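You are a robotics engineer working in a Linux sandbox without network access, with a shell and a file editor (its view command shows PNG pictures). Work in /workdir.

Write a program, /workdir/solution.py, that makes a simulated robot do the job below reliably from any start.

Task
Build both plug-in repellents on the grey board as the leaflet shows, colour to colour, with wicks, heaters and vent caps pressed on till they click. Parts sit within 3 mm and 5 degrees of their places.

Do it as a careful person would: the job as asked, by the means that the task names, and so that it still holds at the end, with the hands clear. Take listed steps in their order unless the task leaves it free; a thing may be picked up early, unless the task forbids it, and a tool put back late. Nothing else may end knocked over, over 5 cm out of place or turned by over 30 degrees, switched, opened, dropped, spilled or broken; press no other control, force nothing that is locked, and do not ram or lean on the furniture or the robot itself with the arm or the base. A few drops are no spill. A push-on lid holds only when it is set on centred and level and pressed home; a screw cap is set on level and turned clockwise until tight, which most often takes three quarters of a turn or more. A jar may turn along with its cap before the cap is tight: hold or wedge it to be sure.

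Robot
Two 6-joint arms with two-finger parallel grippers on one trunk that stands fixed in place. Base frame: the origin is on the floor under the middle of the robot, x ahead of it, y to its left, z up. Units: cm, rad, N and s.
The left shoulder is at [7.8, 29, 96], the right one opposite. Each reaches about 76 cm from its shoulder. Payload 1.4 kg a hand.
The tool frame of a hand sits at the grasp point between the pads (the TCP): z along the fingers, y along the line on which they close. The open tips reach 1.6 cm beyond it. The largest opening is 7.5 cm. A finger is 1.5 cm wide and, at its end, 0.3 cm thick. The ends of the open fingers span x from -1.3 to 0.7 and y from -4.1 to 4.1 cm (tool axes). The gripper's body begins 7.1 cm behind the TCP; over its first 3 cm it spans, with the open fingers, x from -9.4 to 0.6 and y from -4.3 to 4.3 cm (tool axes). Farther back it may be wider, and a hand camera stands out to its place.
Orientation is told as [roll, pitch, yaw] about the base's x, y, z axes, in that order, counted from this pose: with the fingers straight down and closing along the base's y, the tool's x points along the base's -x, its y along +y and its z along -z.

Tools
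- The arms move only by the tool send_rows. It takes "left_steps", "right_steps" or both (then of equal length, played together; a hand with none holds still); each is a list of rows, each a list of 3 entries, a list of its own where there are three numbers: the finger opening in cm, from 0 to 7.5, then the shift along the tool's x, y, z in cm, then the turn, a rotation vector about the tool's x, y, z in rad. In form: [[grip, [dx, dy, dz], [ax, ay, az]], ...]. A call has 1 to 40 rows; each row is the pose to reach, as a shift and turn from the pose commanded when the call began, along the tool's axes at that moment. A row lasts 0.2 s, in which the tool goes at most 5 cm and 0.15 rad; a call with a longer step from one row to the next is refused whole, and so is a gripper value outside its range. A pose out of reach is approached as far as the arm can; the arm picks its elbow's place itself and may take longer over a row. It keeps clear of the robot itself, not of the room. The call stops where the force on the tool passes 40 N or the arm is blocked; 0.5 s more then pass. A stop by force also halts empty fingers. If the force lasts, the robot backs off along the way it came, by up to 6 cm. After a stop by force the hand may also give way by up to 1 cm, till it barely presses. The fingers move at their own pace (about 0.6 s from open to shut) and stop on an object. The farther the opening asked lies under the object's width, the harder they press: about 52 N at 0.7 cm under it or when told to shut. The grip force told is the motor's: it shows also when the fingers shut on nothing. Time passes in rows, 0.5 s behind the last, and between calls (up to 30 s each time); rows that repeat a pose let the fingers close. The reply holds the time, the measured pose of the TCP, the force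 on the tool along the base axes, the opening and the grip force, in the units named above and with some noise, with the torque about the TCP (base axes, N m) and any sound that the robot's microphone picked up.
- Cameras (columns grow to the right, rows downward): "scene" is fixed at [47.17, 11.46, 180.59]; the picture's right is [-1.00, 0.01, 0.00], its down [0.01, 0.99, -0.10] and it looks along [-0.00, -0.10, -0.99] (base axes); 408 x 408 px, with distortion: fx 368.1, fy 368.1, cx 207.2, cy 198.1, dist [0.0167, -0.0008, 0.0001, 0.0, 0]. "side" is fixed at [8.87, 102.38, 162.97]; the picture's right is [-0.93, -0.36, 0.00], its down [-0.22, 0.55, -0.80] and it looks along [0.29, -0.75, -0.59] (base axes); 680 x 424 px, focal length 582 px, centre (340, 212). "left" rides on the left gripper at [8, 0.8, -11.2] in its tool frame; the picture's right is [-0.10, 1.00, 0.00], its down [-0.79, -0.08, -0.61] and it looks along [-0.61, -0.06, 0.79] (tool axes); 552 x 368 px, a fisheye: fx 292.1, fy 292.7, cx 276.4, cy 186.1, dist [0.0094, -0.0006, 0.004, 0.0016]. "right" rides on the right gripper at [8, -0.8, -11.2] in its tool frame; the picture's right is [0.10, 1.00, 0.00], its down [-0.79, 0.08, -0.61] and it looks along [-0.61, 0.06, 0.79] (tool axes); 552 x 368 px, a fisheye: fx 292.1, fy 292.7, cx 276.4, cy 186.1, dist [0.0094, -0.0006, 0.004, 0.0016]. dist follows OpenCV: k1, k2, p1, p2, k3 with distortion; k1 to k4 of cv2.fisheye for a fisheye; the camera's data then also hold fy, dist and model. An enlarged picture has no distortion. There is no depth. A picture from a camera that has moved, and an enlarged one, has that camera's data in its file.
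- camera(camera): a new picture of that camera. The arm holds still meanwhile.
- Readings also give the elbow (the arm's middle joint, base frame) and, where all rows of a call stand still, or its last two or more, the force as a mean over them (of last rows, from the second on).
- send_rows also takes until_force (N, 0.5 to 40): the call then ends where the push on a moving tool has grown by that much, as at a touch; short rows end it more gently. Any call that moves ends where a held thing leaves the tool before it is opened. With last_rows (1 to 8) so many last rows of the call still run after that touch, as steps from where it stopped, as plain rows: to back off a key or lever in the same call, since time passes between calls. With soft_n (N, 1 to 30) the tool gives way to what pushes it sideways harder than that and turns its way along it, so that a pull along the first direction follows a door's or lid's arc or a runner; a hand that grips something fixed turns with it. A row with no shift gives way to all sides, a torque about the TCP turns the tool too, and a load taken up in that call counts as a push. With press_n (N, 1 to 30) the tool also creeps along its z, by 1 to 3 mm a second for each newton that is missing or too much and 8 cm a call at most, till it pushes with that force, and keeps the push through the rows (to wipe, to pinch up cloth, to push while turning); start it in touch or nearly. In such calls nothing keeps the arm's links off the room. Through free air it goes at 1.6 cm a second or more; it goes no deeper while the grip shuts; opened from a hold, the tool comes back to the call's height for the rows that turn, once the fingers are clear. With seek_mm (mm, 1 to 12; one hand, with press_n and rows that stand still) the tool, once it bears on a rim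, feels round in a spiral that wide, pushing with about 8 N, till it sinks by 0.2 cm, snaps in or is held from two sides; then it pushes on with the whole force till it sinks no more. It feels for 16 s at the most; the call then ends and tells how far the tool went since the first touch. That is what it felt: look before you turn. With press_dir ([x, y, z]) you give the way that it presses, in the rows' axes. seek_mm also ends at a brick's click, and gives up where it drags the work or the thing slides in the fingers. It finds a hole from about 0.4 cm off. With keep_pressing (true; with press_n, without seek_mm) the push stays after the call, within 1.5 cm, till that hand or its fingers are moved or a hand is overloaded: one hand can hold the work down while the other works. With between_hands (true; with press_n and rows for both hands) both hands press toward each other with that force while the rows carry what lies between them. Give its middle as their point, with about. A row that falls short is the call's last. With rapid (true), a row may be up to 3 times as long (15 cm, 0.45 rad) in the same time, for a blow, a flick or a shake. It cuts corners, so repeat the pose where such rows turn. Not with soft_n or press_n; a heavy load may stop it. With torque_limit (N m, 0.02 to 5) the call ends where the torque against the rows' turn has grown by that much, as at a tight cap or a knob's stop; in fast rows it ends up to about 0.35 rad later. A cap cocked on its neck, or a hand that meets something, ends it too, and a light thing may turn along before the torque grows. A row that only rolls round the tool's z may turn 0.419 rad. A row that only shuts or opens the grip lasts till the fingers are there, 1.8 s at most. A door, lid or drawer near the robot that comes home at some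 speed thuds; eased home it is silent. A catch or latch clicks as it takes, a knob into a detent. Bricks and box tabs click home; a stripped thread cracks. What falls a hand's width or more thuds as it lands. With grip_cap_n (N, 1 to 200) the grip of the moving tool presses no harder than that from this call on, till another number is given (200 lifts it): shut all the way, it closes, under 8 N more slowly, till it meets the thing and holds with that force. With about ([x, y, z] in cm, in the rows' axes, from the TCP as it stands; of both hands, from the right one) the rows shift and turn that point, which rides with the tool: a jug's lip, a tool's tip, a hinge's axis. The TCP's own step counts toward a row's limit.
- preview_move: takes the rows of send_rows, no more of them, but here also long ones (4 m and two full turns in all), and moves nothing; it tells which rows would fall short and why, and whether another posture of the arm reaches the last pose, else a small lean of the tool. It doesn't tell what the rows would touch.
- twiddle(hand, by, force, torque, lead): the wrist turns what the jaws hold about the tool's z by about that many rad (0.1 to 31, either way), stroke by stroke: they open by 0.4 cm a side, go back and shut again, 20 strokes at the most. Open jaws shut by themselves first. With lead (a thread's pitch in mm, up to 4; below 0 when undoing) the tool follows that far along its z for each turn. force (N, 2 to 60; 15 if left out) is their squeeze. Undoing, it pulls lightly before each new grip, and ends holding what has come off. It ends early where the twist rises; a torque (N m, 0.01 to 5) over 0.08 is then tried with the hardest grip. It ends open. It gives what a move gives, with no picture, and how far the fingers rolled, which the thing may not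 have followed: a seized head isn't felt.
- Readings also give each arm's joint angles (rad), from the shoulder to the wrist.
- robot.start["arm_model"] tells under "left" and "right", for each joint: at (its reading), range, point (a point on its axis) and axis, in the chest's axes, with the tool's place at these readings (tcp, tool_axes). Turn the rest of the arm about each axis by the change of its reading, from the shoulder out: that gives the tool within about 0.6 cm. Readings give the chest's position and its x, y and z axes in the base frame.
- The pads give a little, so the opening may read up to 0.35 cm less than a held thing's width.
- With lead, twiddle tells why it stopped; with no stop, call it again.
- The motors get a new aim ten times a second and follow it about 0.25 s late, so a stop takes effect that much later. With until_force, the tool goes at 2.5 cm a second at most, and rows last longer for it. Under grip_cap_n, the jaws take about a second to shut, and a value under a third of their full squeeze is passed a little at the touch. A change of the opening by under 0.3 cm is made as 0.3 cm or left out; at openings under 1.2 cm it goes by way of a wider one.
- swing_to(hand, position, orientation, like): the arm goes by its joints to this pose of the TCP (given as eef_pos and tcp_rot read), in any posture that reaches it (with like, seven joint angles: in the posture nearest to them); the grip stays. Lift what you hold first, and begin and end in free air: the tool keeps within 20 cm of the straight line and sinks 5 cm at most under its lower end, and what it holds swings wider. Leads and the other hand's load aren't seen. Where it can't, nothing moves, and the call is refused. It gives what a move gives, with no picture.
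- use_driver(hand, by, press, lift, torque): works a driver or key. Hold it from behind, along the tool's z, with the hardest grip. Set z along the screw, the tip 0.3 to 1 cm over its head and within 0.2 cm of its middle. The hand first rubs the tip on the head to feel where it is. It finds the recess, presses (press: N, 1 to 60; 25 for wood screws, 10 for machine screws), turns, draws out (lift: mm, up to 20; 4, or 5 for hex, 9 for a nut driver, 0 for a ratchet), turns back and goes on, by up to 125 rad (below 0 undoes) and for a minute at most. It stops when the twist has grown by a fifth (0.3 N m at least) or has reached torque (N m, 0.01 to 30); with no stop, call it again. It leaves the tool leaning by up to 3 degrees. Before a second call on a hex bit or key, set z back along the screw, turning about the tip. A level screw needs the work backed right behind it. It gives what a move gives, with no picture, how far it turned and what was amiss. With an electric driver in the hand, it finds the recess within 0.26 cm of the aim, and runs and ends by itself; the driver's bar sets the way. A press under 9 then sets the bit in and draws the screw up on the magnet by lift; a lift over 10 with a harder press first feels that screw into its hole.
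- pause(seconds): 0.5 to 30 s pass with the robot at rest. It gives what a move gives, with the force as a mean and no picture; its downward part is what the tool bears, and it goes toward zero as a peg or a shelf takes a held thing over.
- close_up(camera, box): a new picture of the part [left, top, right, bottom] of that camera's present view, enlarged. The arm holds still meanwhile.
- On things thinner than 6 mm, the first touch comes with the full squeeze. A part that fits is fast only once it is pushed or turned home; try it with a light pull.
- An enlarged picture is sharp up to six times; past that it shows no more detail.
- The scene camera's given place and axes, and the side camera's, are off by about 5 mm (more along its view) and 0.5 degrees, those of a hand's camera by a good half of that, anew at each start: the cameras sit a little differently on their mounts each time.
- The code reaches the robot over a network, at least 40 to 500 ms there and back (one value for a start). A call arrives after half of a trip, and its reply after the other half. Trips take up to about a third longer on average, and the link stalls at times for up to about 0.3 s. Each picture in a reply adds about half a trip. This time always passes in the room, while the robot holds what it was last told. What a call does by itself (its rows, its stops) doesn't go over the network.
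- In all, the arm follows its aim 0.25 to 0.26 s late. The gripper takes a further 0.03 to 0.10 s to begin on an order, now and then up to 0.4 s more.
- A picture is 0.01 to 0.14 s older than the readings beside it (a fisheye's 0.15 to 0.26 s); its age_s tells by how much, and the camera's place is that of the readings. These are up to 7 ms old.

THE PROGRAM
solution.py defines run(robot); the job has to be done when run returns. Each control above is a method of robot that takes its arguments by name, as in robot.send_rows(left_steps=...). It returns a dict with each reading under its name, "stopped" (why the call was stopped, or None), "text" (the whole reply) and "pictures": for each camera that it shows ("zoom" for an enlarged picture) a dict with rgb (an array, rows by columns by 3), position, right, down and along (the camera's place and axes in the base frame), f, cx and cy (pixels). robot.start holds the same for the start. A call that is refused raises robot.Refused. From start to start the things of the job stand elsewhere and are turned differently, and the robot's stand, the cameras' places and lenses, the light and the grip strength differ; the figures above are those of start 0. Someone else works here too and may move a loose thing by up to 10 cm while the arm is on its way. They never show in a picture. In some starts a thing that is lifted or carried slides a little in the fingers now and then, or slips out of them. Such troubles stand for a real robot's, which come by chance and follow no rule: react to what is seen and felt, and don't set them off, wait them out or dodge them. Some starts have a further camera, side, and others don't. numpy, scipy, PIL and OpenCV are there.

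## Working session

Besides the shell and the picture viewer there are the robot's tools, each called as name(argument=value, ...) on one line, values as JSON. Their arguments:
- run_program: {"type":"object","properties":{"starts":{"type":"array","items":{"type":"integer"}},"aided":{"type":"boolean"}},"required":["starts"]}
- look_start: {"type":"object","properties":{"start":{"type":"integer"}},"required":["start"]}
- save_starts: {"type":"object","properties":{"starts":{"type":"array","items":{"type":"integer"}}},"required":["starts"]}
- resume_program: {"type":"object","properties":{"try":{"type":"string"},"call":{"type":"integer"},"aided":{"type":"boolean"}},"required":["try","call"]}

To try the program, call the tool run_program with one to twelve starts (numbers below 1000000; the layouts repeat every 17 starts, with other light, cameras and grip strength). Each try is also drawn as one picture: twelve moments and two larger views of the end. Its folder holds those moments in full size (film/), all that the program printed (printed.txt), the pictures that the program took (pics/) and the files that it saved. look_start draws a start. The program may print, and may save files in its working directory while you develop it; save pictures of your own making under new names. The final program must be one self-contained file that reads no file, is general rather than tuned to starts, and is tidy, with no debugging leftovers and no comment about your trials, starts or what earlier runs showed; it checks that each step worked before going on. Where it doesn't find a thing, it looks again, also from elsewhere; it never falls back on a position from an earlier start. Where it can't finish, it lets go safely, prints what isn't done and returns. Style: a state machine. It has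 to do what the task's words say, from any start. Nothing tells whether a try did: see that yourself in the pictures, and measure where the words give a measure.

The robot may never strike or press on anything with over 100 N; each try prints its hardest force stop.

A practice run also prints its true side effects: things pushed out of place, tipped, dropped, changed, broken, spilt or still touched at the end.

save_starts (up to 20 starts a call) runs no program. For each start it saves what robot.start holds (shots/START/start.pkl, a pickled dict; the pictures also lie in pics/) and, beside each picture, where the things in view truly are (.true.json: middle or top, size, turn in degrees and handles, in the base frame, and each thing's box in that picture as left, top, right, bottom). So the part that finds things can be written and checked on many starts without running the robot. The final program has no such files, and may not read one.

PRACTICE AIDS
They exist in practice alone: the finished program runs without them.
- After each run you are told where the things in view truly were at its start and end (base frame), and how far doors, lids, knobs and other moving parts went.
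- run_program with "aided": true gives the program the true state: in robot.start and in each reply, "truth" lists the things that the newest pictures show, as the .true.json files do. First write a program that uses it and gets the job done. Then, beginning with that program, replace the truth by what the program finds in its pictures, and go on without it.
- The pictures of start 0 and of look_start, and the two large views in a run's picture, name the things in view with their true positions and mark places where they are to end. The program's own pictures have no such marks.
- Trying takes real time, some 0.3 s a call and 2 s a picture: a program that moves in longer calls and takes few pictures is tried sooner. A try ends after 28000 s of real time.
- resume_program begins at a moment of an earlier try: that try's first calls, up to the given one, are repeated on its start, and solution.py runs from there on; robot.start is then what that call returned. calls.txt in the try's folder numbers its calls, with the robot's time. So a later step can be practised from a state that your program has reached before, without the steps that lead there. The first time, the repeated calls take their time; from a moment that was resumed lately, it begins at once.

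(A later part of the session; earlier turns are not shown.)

```bash
cd /workdir && cat src/d_parts.py src/e_find.py
```

```text
# ---------------------------------------------------------------- the hand and the things of the job

TIP, TIP_FRONT, TIP_BACK = 1.6, 0.55, -0.64
FINGER = np.array([[TIP, TIP_BACK, 0.0, 0.28], [-1.03, -2.8, 0.04, 0.76], [-5.4, -6.94, 0.3, 2.55]])
SIDES = {"orange": -5.5, "blue": 5.5}
RING_Y, SOCKET, PLATE_TOP, STRIP_TOP, BLOCK_TOP = -1.95, 5.2, 1.2, 6.4, 4.7


def fingers_shape(gap):
    shape = Shape()
    for side in (-1, 1):
        tip, knee, root = ([(x, side * (gap / 2 + y), z) for x in (TIP_FRONT, back) for y in (inner, outer)]
                           for z, back, inner, outer in FINGER)
        shape.block(tip + knee, "black").block(knee + root, "black")
        shape.line(tip[0], tip[1], 1, 4).line(tip[0], tip[2], 1, 6)
        for corner in (1, 2):
            shape.line(tip[corner], knee[corner], 1, 12).line(knee[corner], root[corner], 1, 12)
    return shape.block(CORNERS * [10.25, 13, 3] + [-9.6, -6.5, -9.3], "black")


@functools.lru_cache(None)
def hand_cloud(gap):
    """Points on the fingers, the gripper's body, its motor and its camera, in the tool frame."""
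    points = []
    for z in (1.6, 1.0, 0.3, -0.4, -1.03, -2.0, -3.0, -4.2, -5.4):
        back, inner, outer = (np.interp(-z, -FINGER[:, 0], column) for column in FINGER.T[1:])
        points += [(x, side * (gap / 2 + y), z) for side in (-1, 1) for y in (inner, outer)
                   for x in np.linspace(back, TIP_FRONT, 3 if z > -1.5 else 4)]
    half = max(4.3, gap / 2 + 2.75)
    points += [(x, y, z) for z in (-6.4, -9.6) for x in np.linspace(-10, 0.65, 5) for y in np.linspace(-half, half, 5)]
    points += [(-4.4 + 3.1 * math.cos(a), 3.1 * math.sin(a), z) for z in (-12, -14.5, -17, -19.5) for a in range(6)]
    points += [(x, 0, -12.5) for x in (0.5, 2.5, 4.5, 6.5)] + list(CORNERS * [2.6, 4, 2.6] + [7.6, -2, -13.7])
    return np.array(points + [(10.2, 0, -11.1), (8.9, 0, -11.1)])


def grip(point, depth, heading, tilt):
    """The tool pose that has this point between its pads, depth beyond the TCP."""
    return pose(point, hand_axes(heading, tilt)) @ pose((0.1 * (TIP - depth), 0, -depth))


class Kind:
    """A sort of thing: its looks, the room it takes, how it rests on the table and how it is held.

    Solids are rows (is round, low corner, high corner). Grips are rows (tool pose, width, cost)."""

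    def __init__(self, name, paints, shape, solids, rests=(np.eye(4),), grips=(), turned=False, middle=None):
        self.name, self.paints, self.shape = name, paints, shape
        self.solids, self.rests, self.turned = solids, rests, turned
        points = []
        for is_round, low, high in solids:
            angle = np.arange(8) * np.pi / 4
            rim = np.c_[np.cos(angle), np.sin(angle)]
            rim = rim if is_round else np.round(rim)
            points += [np.add(low, np.subtract(high, low) * [*(0.5 + 0.5 * xy), z]) for xy in rim for z in (0, 0.5, 1)]
        self.cloud = np.array(points)
        self.middle = np.array(middle) if middle else (self.cloud.min(0) + self.cloud.max(0)) / 2
        self.radius = np.linalg.norm(self.cloud - self.middle, axis=1).max()
        self.grips = [row for row in grips if self.distance(apply(row[0], hand_cloud(row[1] + 0.4))).min() > 0.12]

    def distance(self, points):
        """Signed distance of points in the thing's frame from its solids."""
        nearest = np.full(len(points), np.inf)
        for is_round, low, high in self.solids:
            half, offset = np.subtract(high, low) / 2, points - np.add(high, low) / 2
            out = np.abs(offset) - half
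            if is_round:
                out = np.c_[np.hypot(offset[:, 0], offset[:, 1]) - half[0], out[:, 2]]
            nearest = np.minimum(nearest, np.linalg.norm(np.maximum(out, 0), axis=1) + np.minimum(out.max(1), 0))
        return nearest


def cylinder(radius, low, high, x=0.0, y=0.0):
    return True, (x - radius, y - radius, low), (x + radius, y + radius, high)


def lying(radius, middle):
    return pose(Z * radius) @ spin(Y * np.pi / 2) @ pose(-Z * middle)


PITCHES = np.radians(np.arange(-176.25, 180, 7.5))
TILTS = np.radians(np.arange(-45, 68, 7.5))


def board_kind():
    shape = Shape().box((-11, -6.25, 0), (11, 6.25, PLATE_TOP), "plate", 0.3, (24, 14, 1))
    shape.box((-10, 0.86, PLATE_TOP), (10, 5.645, STRIP_TOP), "white", 1.0, (30, 8, 8))
    solids = [(False, (-11, -6.25, 0), (11, 6.25, PLATE_TOP)), (False, (-10, 0.85, 0), (10, 5.65, STRIP_TOP))]
    top = STRIP_TOP + 0.005
    for colour, x in SIDES.items():
        shape.lathe([(2.35, PLATE_TOP, colour, 0.6), (2.35, 2.5, colour, 1), (1.9, 2.5, colour, 1),
                     (1.9, PLATE_TOP, colour, 0.4)], (x, RING_Y))
        shape.lathe([(2.005, top, colour, 0.7), (1.845, top, colour, 0.7)], (x, RING_Y + SOCKET))
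        for side in (-0.95, 0.95):
            shape.lathe([(0.26, top, "hole", 0.3), (0, top, "hole", 0)], (x + side, RING_Y + SOCKET))
        solids.append(cylinder(2.35, 0, 2.5, x, RING_Y))
    return Kind("board", ("white", "plate"), shape, solids)


def block_kind():
    low, high = (-3, -8.5, 0), (3, 8.5, BLOCK_TOP)
    return Kind("block", ("wood",), Shape().box(low, high, "wood", 1, (8, 20, 6)), [(False, low, high)])


def leaflet_kind():
    """The frame lies in the sheet: x along its foot, z up its slope, y into the stand behind it."""
    shape = Shape().block(CORNERS * [42, 0.2, 30.6] - [21, 0, 0], "white")
    corners = [(-21, 0, 0), (21, 0, 0), (21, 0, 30.6), (-21, 0, 30.6)]
    for start, end in zip(corners, corners[1:] + corners[:1]):
        shape.line(start, end, 1, 30)
    shape.box((5.7, -0.01, 2.6), (19.4, 0.1, 7.2), "ink", 0).box((-7, -0.01, 4.3), (2, 0.1, 10), "ink", 0)
    return Kind("leaflet", ("white", "orange", "blue"), shape, [(False, (-21, 0, 0), (21, 14, 30.6))], [spin(-X * np.pi / 6)], middle=(0, 0, 15.3))


def bottle_kind():
    shape = Shape().lathe([(0, 0, "amber", 0), (1.6, 0, "amber", 0.4), (1.8, 0.2, "amber", 0.4), (1.8, 1.62, "white", 1),
                           (1.8, 3.42, "amber", 1), (1.8, 3.8, "amber", 0), (1.715, 4.04, "amber", 0),
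                           (1.05, 4.5, "amber", 0), (0.795, 4.6, "amber", 0.4), (0.795, 5.4, "amber", 1),
                           (0.535, 5.4, "hole", 1), (0.535, 4.0, "hole", 0), (0, 4.0, "hole", 0)])
    grips = [(grip(Z * 3.1, 0.3, 0, pitch), 3.6, 0.0) for pitch in PITCHES]
    return Kind("bottle", ("amber",), shape, [cylinder(1.8, 0, 4.2), cylinder(0.8, 0, 5.4)],
                [np.eye(4), lying(1.8, 2.7)], grips, True)


def wick_kind():
    shape = Shape().lathe([(0, 0, "black", 0), (0.25, 0, "black", 1), (0.35, 0.25, "black", 0), (0.35, 4.9, "hole", 0),
                           (0.88, 4.9, "grey", 0), (0.88, 4.0, "white", 0.5), (1.15, 4.0, "white", 1),
                           (1.15, 5.22, "white", 0.7), (1.07, 5.3, "white", 0.7), (0.35, 5.3, "black", 1),
                           (0.35, 6.85, "black", 0), (0.25, 7.1, "black", 1), (0, 7.1, "black", 0)])
    grips = [(grip(Z * 4.65, 0.98, 0, pitch), 2.3, 0.0) for pitch in PITCHES]
    return Kind("wick", ("white", "black"), shape, [cylinder(0.35, 0, 7.1), cylinder(1.15, 4.0, 5.3)], [lying(1.15, 3.55)], grips, True)


def cap_kind(colour):
    shape = Shape().lathe([(1.55, 0, colour, 1), (2.1, 0, colour, 1), (2.1, 1.7, colour, 1), (0.59, 1.7, colour, 1),
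                           (0.59, 1.0, colour, 1), (1.55, 1.0, colour, 0.5), (1.55, 0, colour, 0)])
    grips = [(grip(Z * (0.85 + 0.42 * np.sign(math.cos(pitch))), 0.85, 0, pitch), 4.2, 0.0) for pitch in PITCHES]
    return Kind("cap", (colour,), shape, [cylinder(2.1, 0, 1.7)],
                [np.eye(4), lying(2.1, 0.85), pose(Z * 1.7) @ spin(X * np.pi)], grips, True)


def heater_kind(colour):
    shape = Shape().lathe([(1.3, 0, "white", 1), (2.5, 0, "white", 1), (2.5, 0.37, colour, 1), (2.5, 2.57, "white", 1),
                           (2.5, 3.0, "white", 1), (1.5, 3.0, "grey", 1), (1.5, 3.8, "grey", 1), (0.635, 3.8, "grey", 1),
                           (0.635, 2.0, "hole", 0), (1.3, 2.0, "hole", 0), (1.3, 0, "hole", 0)])
    shape.box((-1.74, 1.7, 0), (1.74, 6.85, 2.42), colour, 0.7, (10, 14, 7))
    for side in (-0.95, 0.95):
        shape.lathe([(0, -1.8, "steel", 0), (0.2, -1.8, "steel", 0.3), (0.2, 0, "steel", 0)], (side, SOCKET))
    solids = [cylinder(2.5, 0, 3.0), cylinder(1.5, 0, 3.8), (False, (-1.74, 0, 0), (1.74, 6.85, 2.42)),
              (False, (-1.15, 5.0, -1.8), (1.15, 5.4, 0))]
    grips = []
    for tilt in TILTS:
        for along in (-np.pi / 2, np.pi / 2):
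            grips += [(grip((0, y, 1.55), 0.6, along, tilt), 3.48, cost) for y, cost in ((4.5, 0.0), (5.5, 0.3))]
            grips += [(grip(Z * 1.75, 0.4, along + swing, tilt), 5.0, 1.0 + swing ** 2)
                      for swing in np.radians(np.arange(-36, 37, 12))]
    rests = [spin(X * 0.233) @ pose((0, 2.5, 0))]
    return Kind("heater", (colour,), shape, solids, [pose((0, -4.5, 0)) @ rest for rest in rests], grips)


BOARD, BLOCK, LEAFLET, BOTTLE, WICK = board_kind(), block_kind(), leaflet_kind(), bottle_kind(), wick_kind()
HEATER = {colour: heater_kind(colour) for colour in SIDES}
CAP = {colour: cap_kind(colour) for colour in SIDES}
ROBOT = Kind("robot", (), Shape(), [(False, (-8, -42.5, 81), (17, 42.5, 86)), cylinder(6.5, 0, 175, -1, 0),
                                cylinder(5.5, 86, 100, 6, 30), cylinder(5.5, 86, 100, 6, -30)])
HEATER_ON_BLOCK = pose((0, 1.0, BLOCK_TOP))

# Per part: its height over the table when home; the ways down from clear of everything, from just short of
# the first touch, and from where it may be let go; the point and the finger opening to press it home with.
Seat = collections.namedtuple("Seat", "height clear mouth loose press_point press_gap")
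SEATS = {"bottle": Seat(PLATE_TOP, 6.5, 1.9, 0.0, None, None),
         "wick": Seat(1.7, 6.5, 5.4, 1.2, (0, 0, 5.3), 0.9),
         "heater": Seat(STRIP_TOP, 4.5, 2.9, 0.0, (0, 4.4, 2.42), 1.2),
         "cap": Seat(STRIP_TOP + 3.0, 3.5, 1.3, 0.0, (0, 0, 1.7), 2.2)}


class Thing:
    def __init__(self, kind, frame):
        self.kind, self.pose, self.moved = kind, frame, False

    @property
    def body(self):
        return self.kind.shape, self.pose

    @property
    def middle(self):
        return apply(self.pose, self.kind.middle)

    def distance(self, points):
        return self.kind.distance(apply(inv(self.pose), points))


# ---------------------------------------------------------------- finding things by their colours

# Per paint, against the table's colour: log red/green, log blue/green, their spread, and the range of log brightness.
HUES = {"table": (0.0, 0.0, 0.045, -0.9, 0.5), "white": (0.15, 0.055, 0.055, -0.3, 1.0),
        "plate": (0.08, 0.12, 0.045, -1.3, -0.15), "grey": (0.08, 0.12, 0.06, -1.5, -0.05),
        "black": (0.05, 0.03, 0.15, -4.0, -0.75), "orange": (0.62, -0.47, 0.075, -1.8, 0.3),
        "blue": (-0.27, 0.41, 0.08, -1.8, 0.1), "amber": (0.3, -0.4, 0.06, -1.2, 0.3),
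        "wood": (0.33, -0.25, 0.05, -1.1, 0.3), "ink": (0.15, 0.05, 0.4, -4.0, -0.45)}
WORK_AREA = np.array([[17.0, -48.0], [88.0, 64.0]])


def grid(xs, ys):
    return np.stack(np.meshgrid(xs, ys), -1)


def on_table(points):
    return np.concatenate([points, np.full_like(points[..., :1], TABLE_Z, float)], -1)


def is_spinless(kind, frame):
    return kind.turned and abs(frame[2, 2]) > 0.9


def turned_about(frame, point, angle):
    """The pose turned about the vertical through a point of its own."""
    return nudged(frame, np.r_[0, 0, 0, 0, 0, angle], apply(frame, point))


class Paints:
    """How well (0..1) each pixel of a view fits each paint. The green of the table sets the white balance."""

    def __init__(self, view, table=None):
        self.view, self.maps = view, {}
        logs = np.log(view.smooth(0.5) + 8.0)
        tone = np.stack([logs[..., 0] - logs[..., 1], logs[..., 2] - logs[..., 1], logs.mean(-1)], -1)
        if table is None:
            some = tone[::3, ::3].reshape(-1, 3)
            some, table = some[(some[:, 2] > 3.9) & (some[:, 0] < -0.11)], np.array([-0.21, -0.07, 4.7])
            for width in (0.09, 0.06, 0.04, 0.04):
                near = np.linalg.norm((some - table)[:, :2], axis=1) < width
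                table = np.median(some[near], axis=0) if near.sum() > 50 else table
        self.table = table
        tone, neutral = np.float32(tone - table), np.float32(HUES["white"][:2])
        for name, (red, blue, spread, dark, light) in HUES.items():
            wanted, hue = np.float32([red, blue]) - neutral, tone[..., :2] - neutral
            if np.linalg.norm(wanted) > 0.25:
                wanted = np.clip(hue @ wanted / (wanted @ wanted), 0.75, 1.6)[..., None] * wanted
            beyond = np.maximum(np.maximum(dark - tone[..., 2], tone[..., 2] - light), 0)
            misfit = ((hue - wanted) ** 2).sum(-1) / (1.5 * spread) ** 2 + (beyond / 0.2) ** 2
            self.maps[name] = 1 / (1 + misfit ** 2)

    def bare(self, spots, radius):
        """Whether the table shows, and nothing else, within radius of each spot."""
        offsets = grid(*[np.linspace(-radius, radius, 9)] * 2).reshape(-1, 2)
        pixels = self.view.project(on_table(spots[:, None] + offsets[np.linalg.norm(offsets, axis=1) <= radius]))
        return ((sample(self.maps["table"], pixels) > 0.3) & self.view.inside(pixels)).mean(1) > 0.96

    def patch(self, kind, frame, reach, known):
        """The paints on a grid of pixels about a pose. Known things count as table, and hide what they stand over."""
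        view, middle = self.view, apply(frame, kind.middle)
        scale = view.f / max(apply(inv(view.camera), middle)[2], 5.0)
        cell = max(kind.radius / 16, 1 / scale)
        edge = int(reach / cell) + 1
        count = int(kind.radius / cell) + 4 + edge
        pixels = view.project(middle) + cell * scale * grid(*[np.arange(-count, count + 1)] * 2)
        near = [thing.body for thing in known if np.linalg.norm(view.project(thing.middle) - pixels[count, count])
                < 1.5 * scale * (count * cell + thing.kind.radius)]
        depth = view.cast(near, pixels.reshape(-1, 2))[0].reshape(pixels.shape[:2])
        floor = max(min(frame[2, 3], middle[2] - 1.2), TABLE_Z)
        hidden = (view.camera[2, 3] + depth * view.rays(pixels)[..., 2] > floor + 0.4) | ~view.inside(pixels, 0)
        spread = cell * scale / 4 * np.array([[1, 1], [1, -1], [-1, 1], [-1, -1]])
        maps = {PAINT[name]: np.float32(np.where(hidden, 0.1, sum(sample(image, pixels + d) for d in spread) / 4))
                for name, image in self.maps.items()}
        maps[PAINT["table"]][np.isfinite(depth)] = 0.8
        return pixels, maps, edge

    def match(self, kind, frames, reach, known=()):
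        """The best score (0..1) and pose for a thing within reach (cm) of any of these poses, which share a place."""
        view, best, kernel = self.view, (0.0, frames[0]), np.ones((3, 3), np.uint8)
        pixels, maps, edge = self.patch(kind, frames[0], reach, known)
        inner = pixels[edge:-edge, edge:-edge]
        for frame in frames:
            depth, paint, _ = view.cast([(kind.shape, frame)], inner.reshape(-1, 2))
            paint, body = paint.reshape(inner.shape[:2]), np.uint8(np.isfinite(depth)).reshape(inner.shape[:2])
            ring = cv2.dilate(body, kernel, iterations=3) - cv2.dilate(body, kernel)
            masks = {index: np.float32(ring if index == PAINT["table"] else paint == index)
                     for index in set(paint.ravel()) & set(maps)}
            weights = {index: mask.sum() ** 0.5 for index, mask in masks.items() if mask.any()}
            if len(weights) < 2:
                continue
            logs = sum(weight * np.log(0.03 + cv2.matchTemplate(maps[index], masks[index], cv2.TM_CCORR) / weight ** 2)
                       for index, weight in weights.items())
            row, column = np.unravel_index(logs.argmax(), logs.shape)
            score = math.exp(logs[row, column] / sum(weights.values()))
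            if score > best[0]:
                middle = apply(frame, kind.middle)
                moved = view.project(middle) + pixels[row, column] - pixels[edge, edge]
                best = score, shifted(frame, view.on_level(moved, middle[2]) - middle)
            if best[0] < 0.12:
                break
        return best

    def polish(self, kind, frame, reach, known=()):
        """The best match near a pose, which may also turn about the vertical."""
        for step in (0.1, 0.1, 0.035):
            turns = [0] if is_spinless(kind, frame) else [0, -step, step]
            score, frame = self.match(kind, [turned_about(frame, kind.middle, a) for a in turns], reach, known)
        return score, frame

    def search(self, kind, rests, known):
        """Likely poses for a thing of this kind anywhere on the table, as (score, pose), the best first."""
        view, cell, found, picked = self.view, max(5.0, 0.6 * kind.radius), [], []
        span = 2 * int(kind.radius * view.f / (view.camera[2, 3] - TABLE_Z) / 1.5) + 1
        seeds = np.ones(view.size[::-1], bool)
        for name in ("table", *kind.paints):
            seeds &= cv2.dilate(cv2.blur(self.maps[name], (2, 2)), np.ones((span, span), np.uint8)) > 0.55
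        pixels = np.argwhere(seeds & (self.maps[kind.paints[0]] > 0.6))[:, ::-1].astype(float)
        pixels = pixels[::len(pixels) // 6000 + 1]
        pixels = pixels[~np.isfinite(view.cast([thing.body for thing in known], pixels)[0])]
        spots = view.on_level(pixels, TABLE_Z + apply(rests[0], kind.middle)[2])[:, :2]
        spots = spots[((spots > WORK_AREA[0]) & (spots < WORK_AREA[1])).all(1)]
        for spot in cell * np.unique(np.round(spots / cell), axis=0):
            for rest in rests:
                base = shifted(rest, [*(spot - apply(rest, kind.middle)[:2]), TABLE_Z])
                angles = [0] if is_spinless(kind, rest) else range(-165, -14, 15) if kind is LEAFLET else range(0, 360, 15)
                frames = [turned_about(base, kind.middle, math.radians(angle)) for angle in angles]
                found.append(self.match(kind, frames, 0.75 * cell, known))
        for score, frame in sorted(found, key=lambda row: -row[0])[:10]:
            if all(np.linalg.norm(apply(frame, kind.middle) - apply(other, kind.middle)) > 0.6 * kind.radius
                   for _, other in picked):
                picked.append(self.polish(kind, frame, 0.15 * kind.radius + 0.5, known))
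        return [(score, frame) for score, frame in sorted(picked, key=lambda row: -row[0])
                if all(thing.distance(apply(frame, kind.cloud)).min() > -1.2 for thing in known)]
```

```bash
cd /workdir && cat src/f_plan.py src/g_arm.py
```

```text
# ---------------------------------------------------------------- planning grips and ways

HOVER, SPARE_GAP, REGRASP_COST = 5.5, 1.8, 4.0
Move = collections.namedtuple("Move", "cost hand width grip start goal seated")


def clearances(things, points, margins):
    """The distance of each point from the table and the things, in multiples of its margin."""
    flat, margins = points.reshape(-1, 3), np.broadcast_to(margins, points.shape[:-1]).ravel()
    distance = flat[:, 2] - TABLE_Z
    for thing in things:
        corners = apply(thing.pose, thing.kind.cloud)
        near = np.flatnonzero(flat[:, 2] < corners[:, 2].max() + 3 * margins)
        beyond = np.abs(flat[near, :2] - (corners.max(0) + corners.min(0))[:2] / 2) - np.ptp(corners, axis=0)[:2] / 2
        near = near[beyond.max(1) < 3 * margins[near] + 0.5]
        distance[near] = np.minimum(distance[near], thing.distance(flat[near]))
    return (distance / margins).reshape(points.shape[:-1])


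def hand_room(things, hand, tools, gap, slack=0.0):
    """Room (1 is just enough) about the finger ends, and about the rest of the hand and arm, at each tool pose."""
    cloud = hand_cloud(round(gap, 1))
    size = np.linalg.norm(cloud * [1, 0, 1], axis=1)
    room = clearances(things, placed(tools, cloud), 0.06 + 0.07 * size + slack)
    arm = clearances(things, arm_points(hand, inverse(hand, tools)[0]), 5.0 + slack)
    return room[..., size < 3.5].min(-1), np.minimum(room[..., size >= 3.5].min(-1), arm.min(-1) ** 3)


def raised(tools, heights):
    out = np.repeat(tools[..., None, :, :], len(heights), -3)
    out[..., 2, 3] += heights
    return out


def posture_costs(hand, tools, rise):
    """How awkward each tool pose is for the arm, there and rise above it; infinite where it can't be had."""
    q, margin = inverse(hand, raised(tools, (0.0, rise)))
    q, margin = q[..., 0, :], margin.min(-1)
    cost = 0.012 / np.maximum(margin, 0.01) ** 2 + 0.5 * q[..., 4] ** 2 + 0.1 * q[..., 5] ** 2 + 6 * tools[..., 2, 1] ** 2
    outer = placed(tools, np.array([(10.2, 0, -11.1), (-10, 0, -6.4)]))[..., 2].min(-1)
    return np.where((margin > 0.05) & (outer > TABLE_Z + 1) & (np.abs(tools[..., 2, 1]) < 0.3)
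                    & (tools[..., 2, 2] < -0.4), cost, np.inf)


def room_costs(things, hand, tools, gap, rise):
    ends, rest = (room.min(-1) for room in hand_room(things, hand, raised(tools, (0, 0.25 * rise, 0.6 * rise, rise)), gap))
    return np.where(np.minimum(ends, rest) >= 1, 0.7 * np.exp(1 - ends) + 2 * np.exp(1.5 * (1 - rest)), np.inf)


def rate_grips(things, kind, frame, grips, rise, checked=True, hands=HANDS):
    """For a thing at frame: the cost of each grip for each hand, and the spin of the thing that has this cost."""
    level = -math.atan2(frame[2, 0], frame[2, 1]) + np.pi / 2 if abs(frame[2, 2]) < 0.7 else 0.0
    frames = np.array([frame @ spin(Z * (level + angle))
                       for angle in (np.radians(np.arange(0, 360, 10)) if kind.turned else [0.0])])
    tools = frames[:, None] @ np.array([row[0] for row in grips])
    widths = np.array([row[1] for row in grips])
    costs = np.full((len(HANDS), *tools.shape[:2]), np.inf)
    steep = (tools[..., 2, 2] < -0.4) & (np.abs(tools[..., 2, 1]) < 0.3)
    for hand in hands:
        cost = costs[HANDS.index(hand)]
        cost[steep] = posture_costs(hand, tools[steep], rise)
        for width in np.unique(widths) if checked else ():
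            chosen = np.isfinite(cost) & (widths == width)
            if chosen.any():
                cost[chosen] += room_costs(things, hand, tools[chosen], width + SPARE_GAP, rise)
    return costs.min(1), frames[costs.argmin(1)]


def plan_move(things, part, seat, spots, held=None):
    """The first move on the cheapest way of the part to its seat, with up to two stops on the table.

    held is (hand, grip, width) when the part is in a hand already."""
    kind, way = part.kind, SEATS[part.kind.name]
    others = [thing for thing in things if thing is not part]
    grips = kind.grips + ([(held[1], held[2], 0.0)] if held else [])
    if held:
        start = np.full((len(HANDS), len(grips)), np.inf)
        start[HANDS.index(held[0]), -1] = 0.0
    else:
        start, start_frames = rate_grips(things, kind, part.pose, grips, HOVER)
    if not np.isfinite(start).any():
        return None
    goal, goal_frames = rate_grips(others, kind, shifted(seat, Z * way.loose), grips, way.clear - way.loose)
    goal += [row[2] + (0.8 * math.acos(-row[0][2, 2]) ** 2 if not way.loose else 0) for row in grips]
    rests, tables, checked, chain = [], np.full((1, *goal.shape), np.inf), {}, []
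    if (start + goal).min() > 2 * REGRASP_COST:
        rests = [pose((*spot, TABLE_Z)) @ spin(Z * angle) @ rest for spot in spots for rest in kind.rests[:2]
                 for angle in ([0.0] if kind.turned and abs(rest[2, 2]) > 0.9 else np.radians(np.arange(0, 360, 20)))]
    if rests:
        tables = 1.0 + np.array([rate_grips(others, kind, rest, grips, HOVER, False)[0] for rest in rests])
    for _ in range(60):
        carry, onward = [goal], []
        for _ in range(2):
            onward.append(REGRASP_COST + (tables + carry[-1]).min((1, 2)))
            carry.append(np.minimum(goal, (tables + onward[-1][:, None, None]).min(0)))
        total = start + carry[-1]
        first = choice = np.unravel_index(total.argmin(), total.shape)
        if not np.isfinite(total[first]):
            return None
        chain = []
        for depth in (1, 0):
            if goal[choice] > carry[depth + 1][choice]:
                chain.append((tables[:, choice[0], choice[1]] + onward[depth]).argmin())
                choice = np.unravel_index((tables[chain[-1]] + carry[depth]).argmin(), total.shape)
        if all(index in checked for index in chain):
            frame = checked[chain[0]][first] if chain else shifted(goal_frames[first], -Z * way.loose)
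            tool, width, _ = grips[first[1]]
            return Move(total[first], HANDS[first[0]], width, tool, None if held else start_frames[first], frame, not chain)
        for index in set(chain) - set(checked):
            tables[index], checked[index] = rate_grips(others + [Thing(kind, rests[index])], kind, rests[index], grips, HOVER)
    return None


def way_through(hand, corners, step=1.0):
    """Tool poses along a way through rows of joint angles, step rows of top speed apart and easing at the ends."""
    knots = np.linspace(0, len(corners) - 1, 30 * len(corners) - 29)
    rows = np.stack([np.interp(knots, np.arange(len(corners)), column) for column in np.transpose(corners)], 1)
    tools = forward(hand, rows)
    shifts = np.linalg.norm(np.diff(tools[:, :3, 3], axis=0), axis=1)
    turns = Rotation.from_matrix(tools[1:, :3, :3] @ tools[:-1, :3, :3].transpose(0, 2, 1)).magnitude()
    length = np.r_[0, np.cumsum(np.max([shifts / 4.2, turns / 0.135, np.abs(np.diff(rows, axis=0)).max(1) / 0.2], 0))]
    count = int(length[-1] / step) + 3
    speed = np.minimum(np.minimum(np.arange(count), np.arange(count)[::-1]) * 0.4 + 0.35, 1)
    marks = np.cumsum(speed) / speed.sum() * length[-1]
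    return forward(hand, np.stack([np.interp(marks, length, column) for column in rows.T], 1))


def drawn_back(hand, q, rise, pull):
    """The posture with the wrist higher by rise and nearer by pull, as far as the joints allow."""
    joint = arm_points(hand, q)[2] - BASE[hand]
    reach = math.hypot(*joint[:2]) - SHOULDER
    place = np.array([max(reach - pull, min(reach, 16.0)), joint[2] + rise])
    shoulder, elbow = bend_to(*place * min(1, max(UPPER + FORE - 1.5, math.hypot(reach, joint[2])) / math.hypot(*place)))
    pitch = np.clip(q[1:4].sum() - shoulder - elbow, min(q[3], LOW[3] + 0.12), max(q[3], HIGH[3] - 0.12))
    return np.array([q[0], shoulder, elbow, pitch, *q[4:]])


def plan_way(things, hand, start, end, gap, load=None):
    """The corners of a clear way between two postures. load holds the points of a held part, in the tool frame."""
    ends, best = forward(hand, np.array([start, end])), (-np.inf, None)
    for rise, pull in sorted(itertools.product((0, 3, 6, 10, 15, 22), (0, 5, 12)), key=lambda row: row[0] + 0.7 * row[1]):
        level = ends[:, 2, 3].min() + rise
        corners = [start, *(drawn_back(hand, q, max(level - tool[2, 3], 0), pull) for q, tool in zip((start, end), ends)), end]
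        tools = way_through(hand, corners, 0.4)
        away = np.linalg.norm(tools[:, None, :3, 3] - ends[:, :3, 3], axis=2).min(1)
        slack = np.minimum(0.3 * away, 1.8)[:, None]
        room = np.minimum(*hand_room(things, hand, tools, gap, slack))
        if load is not None:
            room = np.minimum(room, clearances(things, placed(tools, load), 0.3 + slack).min(-1))
        worth = room.min() / np.clip(min(room[0], room[-1]), 0.3, 1)
        if worth > 0.95:
            return corners
        best = max(best, (worth, corners), key=lambda row: row[0])
    return best[1] if best[0] > 0.4 else None


def tip_pose(point, axes):
    """The tool pose that has the lowest edge of the finger ends at the point."""
    return pose(point, axes) @ pose((-(TIP_FRONT if axes[2, 0] < 0 else TIP_BACK), 0, -TIP))


def plan_press(things, part):
    """The hand and tool pose that push most nearly straight down on a part with the finger ends."""
    way = SEATS[part.kind.name]
    point, best = apply(part.pose, way.press_point), (np.inf, None, None)
    tools = np.array([tip_pose(point, hand_axes(heading, tilt)) for heading in np.radians(np.arange(0, 360, 10))
                      for tilt in np.radians(np.arange(3, 52, 3))])
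    for hand in HANDS:
        cost = posture_costs(hand, tools, 3.0)
        chosen = np.flatnonzero(np.isfinite(cost))
        if len(chosen):
            joint = arm_points(hand, inverse(hand, tools[chosen])[0])[:, 2] - point
            cost = cost[chosen] + 12 * np.hypot(joint[:, 0], joint[:, 1]) / joint[:, 2]
            cost += room_costs(things, hand, raised(tools[chosen], [0.45])[:, 0], way.press_gap + 0.6, 3.0)
            best = min(best, (cost.min(), hand, tools[chosen[cost.argmin()]]), key=lambda row: row[0])
    return best[1:]


# ---------------------------------------------------------------- one arm with its camera

PARK_RADIUS, PARK_HEIGHT, PARK_TILT = 21.0, 110.0, 0.5


class Trouble(Exception):
    """A step did not work out; the job looks at the table anew."""


def square_box(pixels, size, least):
    """The smallest square about the pixels that lies in a picture of this size."""
    low, high = np.clip(pixels.min(0), 0, size), np.clip(pixels.max(0), 0, size)
    side = min(max(*(high - low), least), *size)
    corner = np.clip((low + high - side) / 2, 0, size - side)
    return [int(value) for value in (*corner, *(corner + side))]


def around(point, radius):
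    return point + radius * np.r_[np.eye(3), -np.eye(3)]


class Arm:
    """Moves in the frame of the room's model. What the camera sees tells how far the readings are off that."""

    def __init__(self, robot, hand):
        self.robot, self.hand, self.lens = robot, hand, robot.start["pictures"][hand]
        self.reply, self.read = robot.start, tool_pose(robot.start, hand)
        self.given_mount = self.mount = inv(self.read) @ View(self.lens).camera
        self.shift, self.twist = np.zeros(3), np.eye(3)
        self.gap, self.parked, self.calibrated = 7.5, False, False
        self.part = self.hold = None

    @property
    def tool(self):
        return pose(self.read[:3, 3] + self.shift, self.twist @ self.read[:3, :3])

    @property
    def opening(self):
        return self.reply[self.hand + "_finger_gap"]

    @property
    def force(self):
        return np.array(self.reply.get(self.hand + "_mean force", self.reply[self.hand + "_wrist_force"]))

    def as_read(self, tool):
        return pose(tool[:3, 3] - self.shift, self.twist.T @ tool[:3, :3])

    def believe(self, tool):
        self.shift, self.twist = tool[:3, 3] - self.read[:3, 3], tool[:3, :3] @ self.read[:3, :3].T

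    def send(self, tools, **options):
        """One call through these tool poses. Gives why it stopped early, if it did."""
        steps = [inv(self.read) @ self.as_read(tool) for tool in tools]
        rows = [[float(self.gap), step[:3, 3].tolist(), turn_of(step).tolist()] for step in steps]
        self.reply = self.robot.send_rows(**{self.hand + "_steps": rows}, **options)
        self.read = tool_pose(self.reply, self.hand)
        return self.reply["stopped"]

    def follow(self, corners):
        tools = way_through(self.hand, corners)
        for chunk in np.array_split(tools, len(tools) // 38 + 1):
            if self.send([*chunk, chunk[-1]]):
                raise Trouble(f"the {self.hand} arm was stopped on its way: {self.reply['stopped']}")

    def line(self, tool, pace=1.5, **options):
        """A straight move at pace cm a row."""
        start = self.tool
        shift, rotation = tool[:3, 3] - start[:3, 3], turn_of(tool @ inv(start))
        count = int(max(np.linalg.norm(shift) / pace, np.linalg.norm(rotation) / 0.07)) + 1
        return self.send([pose(start[:3, 3] + part * shift, turn(part * rotation) @ start[:3, :3])
                          for part in [*np.arange(1, count + 1) / count, 1]][-40:], **options)

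    def settle(self, tool, tolerance, tries=3):
        """Moves till the readings agree with the pose."""
        for _ in range(tries):
            if np.linalg.norm(tool[:3, 3] - self.tool[:3, 3]) < tolerance and angle_between(tool, self.tool) < 0.015:
                break
            self.line(tool)

    def set_gap(self, gap, **options):
        self.gap = min(gap, 7.5)
        self.send([self.tool] * 2, **options)

    def travel(self, things, tool):
        """Goes to a pose by a clear way. The way out of the parking place runs high, over what isn't surveyed."""
        start, lead = self.tool, []
        if self.parked:
            lead = [polar(self.hand, start)]
            start = from_polar(self.hand, [polar(self.hand, tool)[0], PARK_RADIUS, PARK_HEIGHT, 0, PARK_TILT, 0])[0]
        corners = self.way(things, start, tool)
        self.parked = False
        self.follow(lead + corners)

    def park(self, things):
        if not self.parked:
            rows = [[bearing, PARK_RADIUS, PARK_HEIGHT, 0, PARK_TILT, 0]
                    for bearing in (polar(self.hand, self.tool)[0], -SIGN[self.hand] * np.pi / 2)]
            self.follow(self.way(things, self.tool, from_polar(self.hand, rows[0])[0]) + [rows[1]])
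            self.parked = True

    def way(self, things, start, end):
        load = None if self.part is None else apply(self.hold, self.part.kind.cloud)
        gap = self.opening if self.part else max(self.gap, self.opening)
        corners = plan_way([thing for thing in things if thing is not self.part], self.hand, start, end, gap, load)
        if corners is None:
            raise Trouble(f"the {self.hand} arm has no clear way")
        return corners

    def look(self, points):
        """An enlarged picture of the hand's camera that takes in these points."""
        local = apply(inv(self.tool @ self.mount), points)
        angle = np.arctan2(np.hypot(local[:, 0], local[:, 1]), local[:, 2])
        pixels = unit(local[:, :2]) * angle[:, None] * self.lens["f"] + [self.lens["cx"], self.lens["cy"]]
        box = square_box(pixels, np.array(np.shape(self.lens["rgb"])[1::-1]), 100)
        picture = self.robot.close_up(camera=self.hand, box=box)["pictures"]["zoom"]
        self.read = View(picture).camera @ inv(self.given_mount)
        return View(picture, self.tool @ self.mount)

    @property
    def fingers(self):
        return fingers_shape(round(self.opening, 2)), self.tool

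    def calibrate(self):
        """Finds where the camera truly sits, from the open fingers in its picture."""
        shape, tool = self.fingers
        view = self.look(apply(tool, [(x, y * (self.opening / 2 + 1.5), z) for y in (-1, 1) for x, z in ((1, 3), (-2, -2))]))
        tool = self.tool
        start = slide(view, shape, tool, (), 0.8, 0.08)[1]
        share, seen = refine(view, shape, start, (), tool, (0.3, 0.006))
        if share > 0.55:
            self.mount, self.calibrated = inv(seen) @ view.camera, True


def angle_between(one, other):
    return np.linalg.norm(turn_of(one @ inv(other)))
```

```bash
cd /workdir && cat src/h_room.py src/i_job.py
```

```text
# ---------------------------------------------------------------- what stands where

FLAT = (1.0, 1.0, 0.01, 0.001, 0.001, 0.1)
LEAST_SCORE = {"board": 0.45, "leaflet": 0.45, "block": 0.5, "heater": 0.45, "cap": 0.5, "bottle": 0.42, "wick": 0.6}
STOCK = [(BOARD, 1), (LEAFLET, 1), (BLOCK, 2), *[(kind, 1) for kind in (*HEATER.values(), *CAP.values())],
         (BOTTLE, 2), (WICK, 2)]


class Room:
    """The model of the table, kept by the fixed cameras."""

    def __init__(self, robot):
        self.robot, self.things, self.spots = robot, [Thing(ROBOT, np.eye(4))], []
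        self.cameras = [name for name in ("scene", "side") if name in robot.start["pictures"]]

    def all(self, kind):
        return [thing for thing in self.things if thing.kind is kind]

    def bodies(self, *left_out):
        return [thing.body for thing in self.things if thing not in left_out]

    def overview(self, camera):
        picture = dict(self.robot.camera(camera=camera)["pictures"][camera])
        if np.any(picture.get("dist", 0)):
            matrix = np.array([[picture["f"], 0, picture["cx"]], [0, picture["f"], picture["cy"]], [0, 0, 1.0]])
            picture["rgb"] = cv2.undistort(np.ascontiguousarray(picture["rgb"]), matrix, np.array(picture["dist"], float))
        return Paints(View(picture))

    def confirm(self, camera, paints, kind, frame, known):
        """Looks closely at a likely pose. Gives the true pose, or None if no such thing is there."""
        if kind is not LEAFLET:
            pixels = paints.view.project(around(apply(frame, kind.middle), kind.radius + 3.5))
            box = square_box(pixels, paints.view.size, 60)
            paints = Paints(View(self.robot.close_up(camera=camera, box=box)["pictures"]["zoom"]), paints.table)
        starts = [frame] + ([turned_about(frame, kind.middle, np.pi)] if kind.turned and abs(frame[2, 2]) < 0.5 else [])
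        score, frame = max((paints.polish(kind, start, 2.5, known) for start in starts), key=lambda row: row[0])
        grain = max(kind.radius / 14, 0.3)
        share, frame = refine(paints.view, kind.shape, frame, [thing.body for thing in known], None,
                              np.multiply(FLAT, [grain, grain, 1, 1, 1, 1]), grain * np.array([1.5, 1, 0.6, 0.4]))
        return frame if score > LEAST_SCORE[kind.name] and share > 0.25 else None

    def find(self, camera, paints, kind, count):
        """Searches the overview till count things of the kind are known."""
        if len(self.all(kind)) >= count:
            return
        rests = [kind.rests[:1], kind.rests[1:]]
        for group in [None] * (kind.name == "heater") + [group for group in rests if group]:
            if group is None:
                found = sorted((paints.polish(kind, block.pose @ spin(Z * angle) @ HEATER_ON_BLOCK, 2, self.things)
                                for block in self.all(BLOCK) for angle in (0, np.pi)), key=lambda row: -row[0])
            else:
                found = paints.search(kind, group, self.things)
            for score, frame in found[:count + 2]:
                vacant = all(thing.distance(apply(frame, kind.cloud)).min() > -1.2 for thing in self.all(kind))
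                if score > 0.8 * LEAST_SCORE[kind.name] and vacant:
                    frame = self.confirm(camera, paints, kind, frame, self.things)
                    self.things += [Thing(kind, frame)] if frame is not None else []
                if len(self.all(kind)) >= count:
                    return

    def check(self, camera, paints, thing):
        """Follows a known thing that may have shifted a little, and forgets it if it is gone."""
        others = [other for other in self.things if other is not thing and not rests_on(other, thing)]
        score, frame = paints.polish(thing.kind, thing.pose, 2.5, others)
        if score < 0.8 * LEAST_SCORE[thing.kind.name]:
            frame = None
        elif np.linalg.norm(apply(frame, thing.kind.middle) - thing.middle) > 0.7 or thing.moved:
            frame = self.confirm(camera, paints, thing.kind, frame, others)
        else:
            frame = thing.pose
        if frame is None:
            self.things.remove(thing)
        thing.pose, thing.moved = frame, False

    def survey(self, fixed):
        """Brings the model up to date. The fixed things, which are held or built in, are taken as they are."""
        for camera in self.cameras:
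            paints = self.overview(camera)
            if camera == self.cameras[0]:
                for thing in [thing for thing in self.things if thing.kind.name in SEATS and thing not in fixed]:
                    self.check(camera, paints, thing)
                spots = grid(*[np.arange(low, high, 2.5) for low, high in WORK_AREA.T]).reshape(-1, 2)
                self.spots = spots[paints.bare(spots, 5.5)]
            for kind, count in STOCK:
                self.find(camera, paints, kind, count)
            if not self.missing():
                break

    def missing(self):
        return [kind for kind, count in STOCK if len(self.all(kind)) < count]

    def free_spots(self, part):
        """Some places, well apart, to set the part down on: roomy, in easy reach and not far from it."""
        if not len(self.spots):
            return []
        points = on_table(self.spots)
        room = np.min([thing.distance(points + Z * height) for thing in self.things if thing is not part
                       for height in (0.5, 6.0)], axis=0)
        reach = np.min([np.linalg.norm(self.spots - base[:2], axis=1) for base in BASE.values()], axis=0)
        worth = np.minimum(room, 13) - 0.25 * np.abs(reach - 42) - 0.08 * np.linalg.norm(points - part.middle, axis=1)
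        spots = []
        for index in np.argsort(-worth):
            if room[index] > part.kind.radius + 1.5 and all(np.linalg.norm(self.spots[index] - spot) > 6 for spot in spots):
                spots.append(self.spots[index])
        return spots[:10]


def rests_on(upper, lower):
    return upper.middle[2] > lower.middle[2] + 1 and np.linalg.norm((upper.middle - lower.middle)[:2]) < 3


# ---------------------------------------------------------------- the job

STEPS = {"bottle": {colour: BOTTLE for colour in SIDES}, "wick": {colour: WICK for colour in SIDES},
         "heater": HEATER, "cap": CAP}
CARRY_GRIP, FIRM_GRIP = 30, 200


def fit(view, kind, frame, others, reach):
    """Finds a thing within reach (cm) of its expected pose in a close view. Gives the share that fits, and the pose."""
    middle, best = apply(frame, kind.middle), (0.0, frame)
    ray, grain = middle - view.camera[:3, 3], 0.15 + 0.03 * kind.radius
    for farther, yaw in ((0, 0), (0.07, 0), (-0.07, 0), (0, 0.09), (0, -0.09)):
        start = turned_about(shifted(frame, farther * ray), kind.middle, yaw)
        start = slide(view, kind.shape, start, others, reach, grain)[1]
        result = refine(view, kind.shape, start, others, None, (1.0, 0.06), grain * np.array([2, 1.4, 1, 0.6, 0.3, 0.15]))
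        best = max(best, result, key=lambda row: row[0])
        if best[0] > 0.62:
            break
    return best


def aligned(kind, frame, goal):
    """The goal pose; for a turned part, spun about its axis to lie nearest to frame."""
    if not kind.turned:
        return goal
    relative = inv(goal) @ frame
    return goal @ spin(Z * math.atan2(relative[1, 0] - relative[0, 1], relative[0, 0] + relative[1, 1]))


class Job:
    """The state machine. Each state is a method that gives the next state."""

    def __init__(self, robot):
        self.room, self.arms = Room(robot), {hand: Arm(robot, hand) for hand in HANDS}
        self.built, self.arm, self.part, self.place, self.move = {}, None, None, None, None
        self.clicked = False

    def run(self, state):
        troubles = 0
        while state and troubles < 3:
            try:
                note("state", state.__name__)  # DEV
                state = state()
            except Trouble as trouble:
                print("Looking again:", trouble)
                state, troubles = self.recover, troubles + 1

    @property
    def board(self):
        return self.room.all(BOARD)[0]

    def seat(self, name, colour):
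        return self.board.pose @ pose((SIDES[colour], RING_Y, SEATS[name].height))

    def take_arm(self, hand):
        for arm in self.arms.values():
            if arm.hand != hand:
                arm.park(self.room.things)
        self.arm = self.arms[hand]

    # ------------------------------------------------------------ seeing with the hand's camera

    def others(self, *left_out):
        arm = self.arm
        if arm.part:
            arm.part.pose = arm.tool @ arm.hold
        return [arm.fingers] + [thing.body for thing in self.room.things
                                if thing not in left_out and np.linalg.norm(thing.middle - arm.tool[:3, 3]) < 32]

    def sight(self, thing, reach, also=()):
        """Corrects the arm's place by a thing that it sees. Gives the view, which also takes in the points also."""
        arm = self.arm
        view = arm.look(np.vstack([apply(thing.pose, thing.kind.cloud), around(thing.middle, thing.kind.radius * 0.6 + reach), *also]))
        share, seen = fit(view, thing.kind, thing.pose, self.others(thing), reach)
        keep(view, [(thing.kind.shape, seen)], self.others(thing), thing.kind.name)  # DEV
        note("sight", thing.kind.name, round(share, 2), apply(seen, thing.kind.middle) - thing.middle, np.degrees(turn_of(seen @ inv(thing.pose))))  # DEV
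        if share < 0.4:
            raise Trouble(f"the {thing.kind.name} is not where it was")
        if thing is not self.board:
            thing.pose = turned_about(thing.pose, thing.kind.middle, turn_of(seen @ inv(thing.pose))[2])
        arm.believe(thing.pose @ inv(seen) @ arm.tool)
        view.camera = arm.tool @ arm.mount
        return view

    def sight_held(self, view):
        arm = self.arm
        others = self.others(arm.part)
        share, seen = fit(view, arm.part.kind, arm.part.pose, others, 1.0)
        keep(view, [(arm.part.kind.shape, seen)], others, "held")  # DEV
        note("held", round(share, 2), apply(inv(arm.tool) @ seen, arm.part.kind.middle) - apply(arm.hold, arm.part.kind.middle), np.degrees(turn_of(inv(arm.tool) @ seen @ inv(arm.hold))), "y", (inv(arm.tool) @ seen)[1, 2:])  # DEV
        if share > 0.35:
            arm.hold = inv(arm.tool) @ seen

    def held_points(self):
        return apply(self.arm.tool @ self.arm.hold, self.arm.part.kind.cloud)

    # ------------------------------------------------------------ states

    def survey(self):
        for arm in self.arms.values():
            arm.park(self.room.things)
        self.room.survey([*self.built.values(), *[arm.part for arm in self.arms.values()]])
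        if self.room.missing():
            raise Trouble("not in sight: " + ", ".join(kind.name for kind in self.room.missing()))
        return self.choose

    def choose(self):
        """Takes the next step of the leaflet, with the part and seat that suit each other best."""
        for name, kinds in STEPS.items():
            colours = [colour for colour in SIDES if (name, colour) not in self.built]
            if colours:
                break
        else:
            return self.finish
        options = []
        for colour in colours:
            for part in self.room.all(kinds[colour]):
                if part not in self.built.values():
                    move = plan_move(self.room.things, part, self.seat(name, colour), self.room.free_spots(part))
                    options.append((move.cost if move else 1e3, move, part, colour))

        def total(option):
            rest = [cost for cost, _, part, colour in options if part is not option[2] and colour != option[3]]
            busy = self.arm and option[1] and option[1].hand == self.arm.hand
            return 1.01 * option[0] + min(rest, default=0) - (0.5 if busy else 0)

        _, self.move, self.part, colour = min(options, key=total)
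        self.place = name, colour
        note("choose", self.place, self.part.middle, [round(row[0], 1) for row in options])  # DEV
        if self.move is None:
            raise Trouble(f"the {name} can't be gripped")
        return self.fetch

    def fetch(self):
        part, move = self.part, self.move
        self.take_arm(move.hand)
        arm, grip_in_part = self.arm, inv(part.pose) @ move.start @ move.grip
        arm.gap = min(move.width + SPARE_GAP, 7.5)
        arm.travel(self.room.things, shifted(part.pose @ grip_in_part, Z * HOVER))
        if not arm.calibrated:
            arm.calibrate()
            note("mount", arm.calibrated, (arm.mount - arm.given_mount)[:3, 3])  # DEV
        for reach in (3.5, 1.0, 1.0):
            self.sight(part, reach)
            above = shifted(part.pose @ grip_in_part, Z * (HOVER if reach > 2 else HOVER - 1.5))
            near = np.linalg.norm((above - arm.tool)[:2, 3]) < 0.7 and angle_between(above, arm.tool) < 0.05
            arm.line(above)
            if near:
                break
        tool = part.pose @ grip_in_part
        arm.line(shifted(tool, Z * 0.8))
        stopped = arm.line(tool, 0.4, until_force=8)
        note("down", stopped, arm.tool[:3, 3] - tool[:3, 3], arm.force)  # DEV
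        arm.settle(tool, 0.18, 2)
        arm.set_gap(0.0, grip_cap_n=CARRY_GRIP)
        note("gripped", arm.opening, arm.reply[arm.hand + "_grip_force"], arm.tool[:3, 3] - tool[:3, 3])  # DEV
        part.moved = True
        if not -0.5 < arm.opening - move.width < 0.3:
            arm.set_gap(move.width + SPARE_GAP)
            raise Trouble(f"the fingers missed the {part.kind.name}")
        arm.part, arm.hold = part, inv(arm.tool) @ part.pose
        arm.line(shifted(arm.tool, Z * HOVER), 1.2)
        return self.carry

    def carry(self):
        arm, move = self.arm, self.move
        height = SEATS[self.place[0]].clear if move.seated else HOVER
        arm.travel(self.room.things, shifted(move.goal, Z * height) @ inv(arm.hold))
        note("carried", arm.opening)  # DEV
        if arm.opening < move.width - 0.6:
            arm.part = None
            raise Trouble(f"the {self.place[0]} slipped out")
        return self.insert if move.seated else self.set_down

    def release(self):
        arm = self.arm
        arm.part.pose, arm.part = arm.tool @ arm.hold, None
        arm.set_gap(self.move.width + SPARE_GAP)

    def set_down(self):
        arm, part = self.arm, self.part
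        self.sight_held(arm.look(np.vstack([self.held_points(), around(arm.tool[:3, 3], 3.5)])))
        tool = aligned(part.kind, arm.tool @ arm.hold, self.move.goal) @ inv(arm.hold)
        arm.line(shifted(tool, Z * 2.0))
        stopped = arm.line(shifted(tool, -Z * 2.0), 0.4, until_force=4)
        note("set down", stopped, arm.tool[:3, 3] - tool[:3, 3], arm.force)  # DEV
        arm.believe(shifted(arm.tool, Z * (tool[2, 3] - arm.tool[2, 3])))
        self.release()
        part.pose = shifted(self.move.goal, [*(part.pose - self.move.goal)[:2, 3], 0])
        arm.line(shifted(arm.tool, Z * HOVER))
        return self.choose

    def insert(self):
        arm, part, way, seat = self.arm, self.part, SEATS[self.place[0]], self.seat(*self.place)
        height = way.clear
        for attempt in range(6):
            self.sight_held(self.sight(self.board, 3.0 if attempt == 0 else 0.8, [self.held_points()]))
            goal = aligned(part.kind, arm.tool @ arm.hold, seat)
            off = inv(goal) @ arm.tool @ arm.hold
            stray = np.linalg.norm((apply(off, part.kind.cloud) - part.kind.cloud)[:, :2], axis=1).max()
            note("align", off[:3, 3], np.degrees(turn_of(off)), round(stray, 2))  # DEV
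            if height == way.mouth and stray < 0.15:
                break
            tool = shifted(goal, Z * height) @ inv(arm.hold)
            if height > way.mouth and stray < 1.5:
                arm.settle(tool, 0.3, 1)
                height = way.mouth
                tool = shifted(goal, Z * height) @ inv(arm.hold)
            arm.settle(tool, 0.06, 2)
        home = shifted(arm.tool, -Z * off[2, 3])
        stopped = arm.line(shifted(home, Z * (way.loose or -0.3)), 0.4, until_force=8)
        note("lowered", stopped, arm.tool[:3, 3] - home[:3, 3], arm.force, arm.reply["text"][-150:] if "click" in arm.reply["text"] else "")  # DEV
        self.sight_held(self.sight(self.board, 0.8, [self.held_points()]))  # DEV
        note("at", (inv(seat) @ arm.tool @ arm.hold)[:3, 3])  # DEV
        self.clicked = False
        if self.place[0] in ("heater", "cap"):
            self.push(home)
        self.release()
        part.pose = aligned(part.kind, part.pose, seat)
        arm.line(shifted(arm.tool, Z * 4.0))
        return self.verify if self.clicked or self.place[0] == "bottle" else self.press

    def push(self, home):
        arm = self.arm
        for force in (10, 18, 25, 30):
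            arm.send([arm.tool] * 8, press_n=force, press_dir=(-arm.tool[2, :3]).tolist(), grip_cap_n=FIRM_GRIP, keep_pressing=True)
            self.clicked = "click" in arm.reply["text"]
            note("push", force, arm.tool[:3, 3] - home[:3, 3], np.degrees(turn_of(arm.tool @ inv(home))), arm.force, arm.reply["stopped"], [line for line in arm.reply["text"].split("\n") if not line.startswith(("left_", "right_", "chest", "clock"))])  # DEV
            if self.clicked:
                break

    def press(self):
        part, way = self.part, SEATS[self.place[0]]
        hand, tool = plan_press(self.room.things, part)
        if hand is None:
            raise Trouble(f"the {part.kind.name} can't be pressed home")
        self.take_arm(hand)
        arm = self.arm
        arm.gap = way.press_gap + (2.0 if part.kind is WICK else 0)
        arm.travel(self.room.things, shifted(tool, Z * 4.5))
        for reach, height in ((3.0, 3.0), (0.8, 1.2)):
            view = self.sight(self.board, reach)
            share, seen = fit(view, part.kind, part.pose, self.others(part), 1.0)
            keep(view, [(part.kind.shape, seen)], self.others(part), "loose")  # DEV
            note("to press", round(share, 2), (inv(part.pose) @ seen)[:3, 3], np.degrees(turn_of(inv(part.pose) @ seen)))  # DEV
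            point = apply(seen if share > 0.4 else part.pose, way.press_point)
            tool = tip_pose(point, tool[:3, :3])
            arm.settle(shifted(tool, Z * height), 0.1, 2)
        arm.set_gap(way.press_gap)
        stopped = arm.line(shifted(tool, -Z * 0.5), 0.4, until_force=4)
        note("touch", stopped, arm.tool[:3, 3] - tool[:3, 3], arm.force)  # DEV
        self.push(tool)
        arm.set_gap(way.press_gap + 1.5)
        arm.line(shifted(arm.tool, Z * 4.5))
        return self.verify

    def verify(self):
        part, seat = self.part, self.seat(*self.place)
        view = self.sight(self.board, 1.0)
        share, seen = fit(view, part.kind, part.pose, self.others(part), 1.0)
        keep(view, [(part.kind.shape, seen)], self.others(part), "verify")  # DEV
        off = inv(aligned(part.kind, seen, seat)) @ seen
        note("verify", round(share, 2), off[:3, 3], np.degrees(turn_of(off)))  # DEV
        self.built[self.place] = part
        return self.choose

    def recover(self):
        for arm in self.arms.values():
            if not arm.parked:
                arm.line(shifted(arm.tool, Z * 3.0))
        return self.survey

    def finish(self):
        for arm in self.arms.values():
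            arm.park(self.room.things)
        return None


def run(robot):
    job = Job(robot)
    job.run(job.survey)
```

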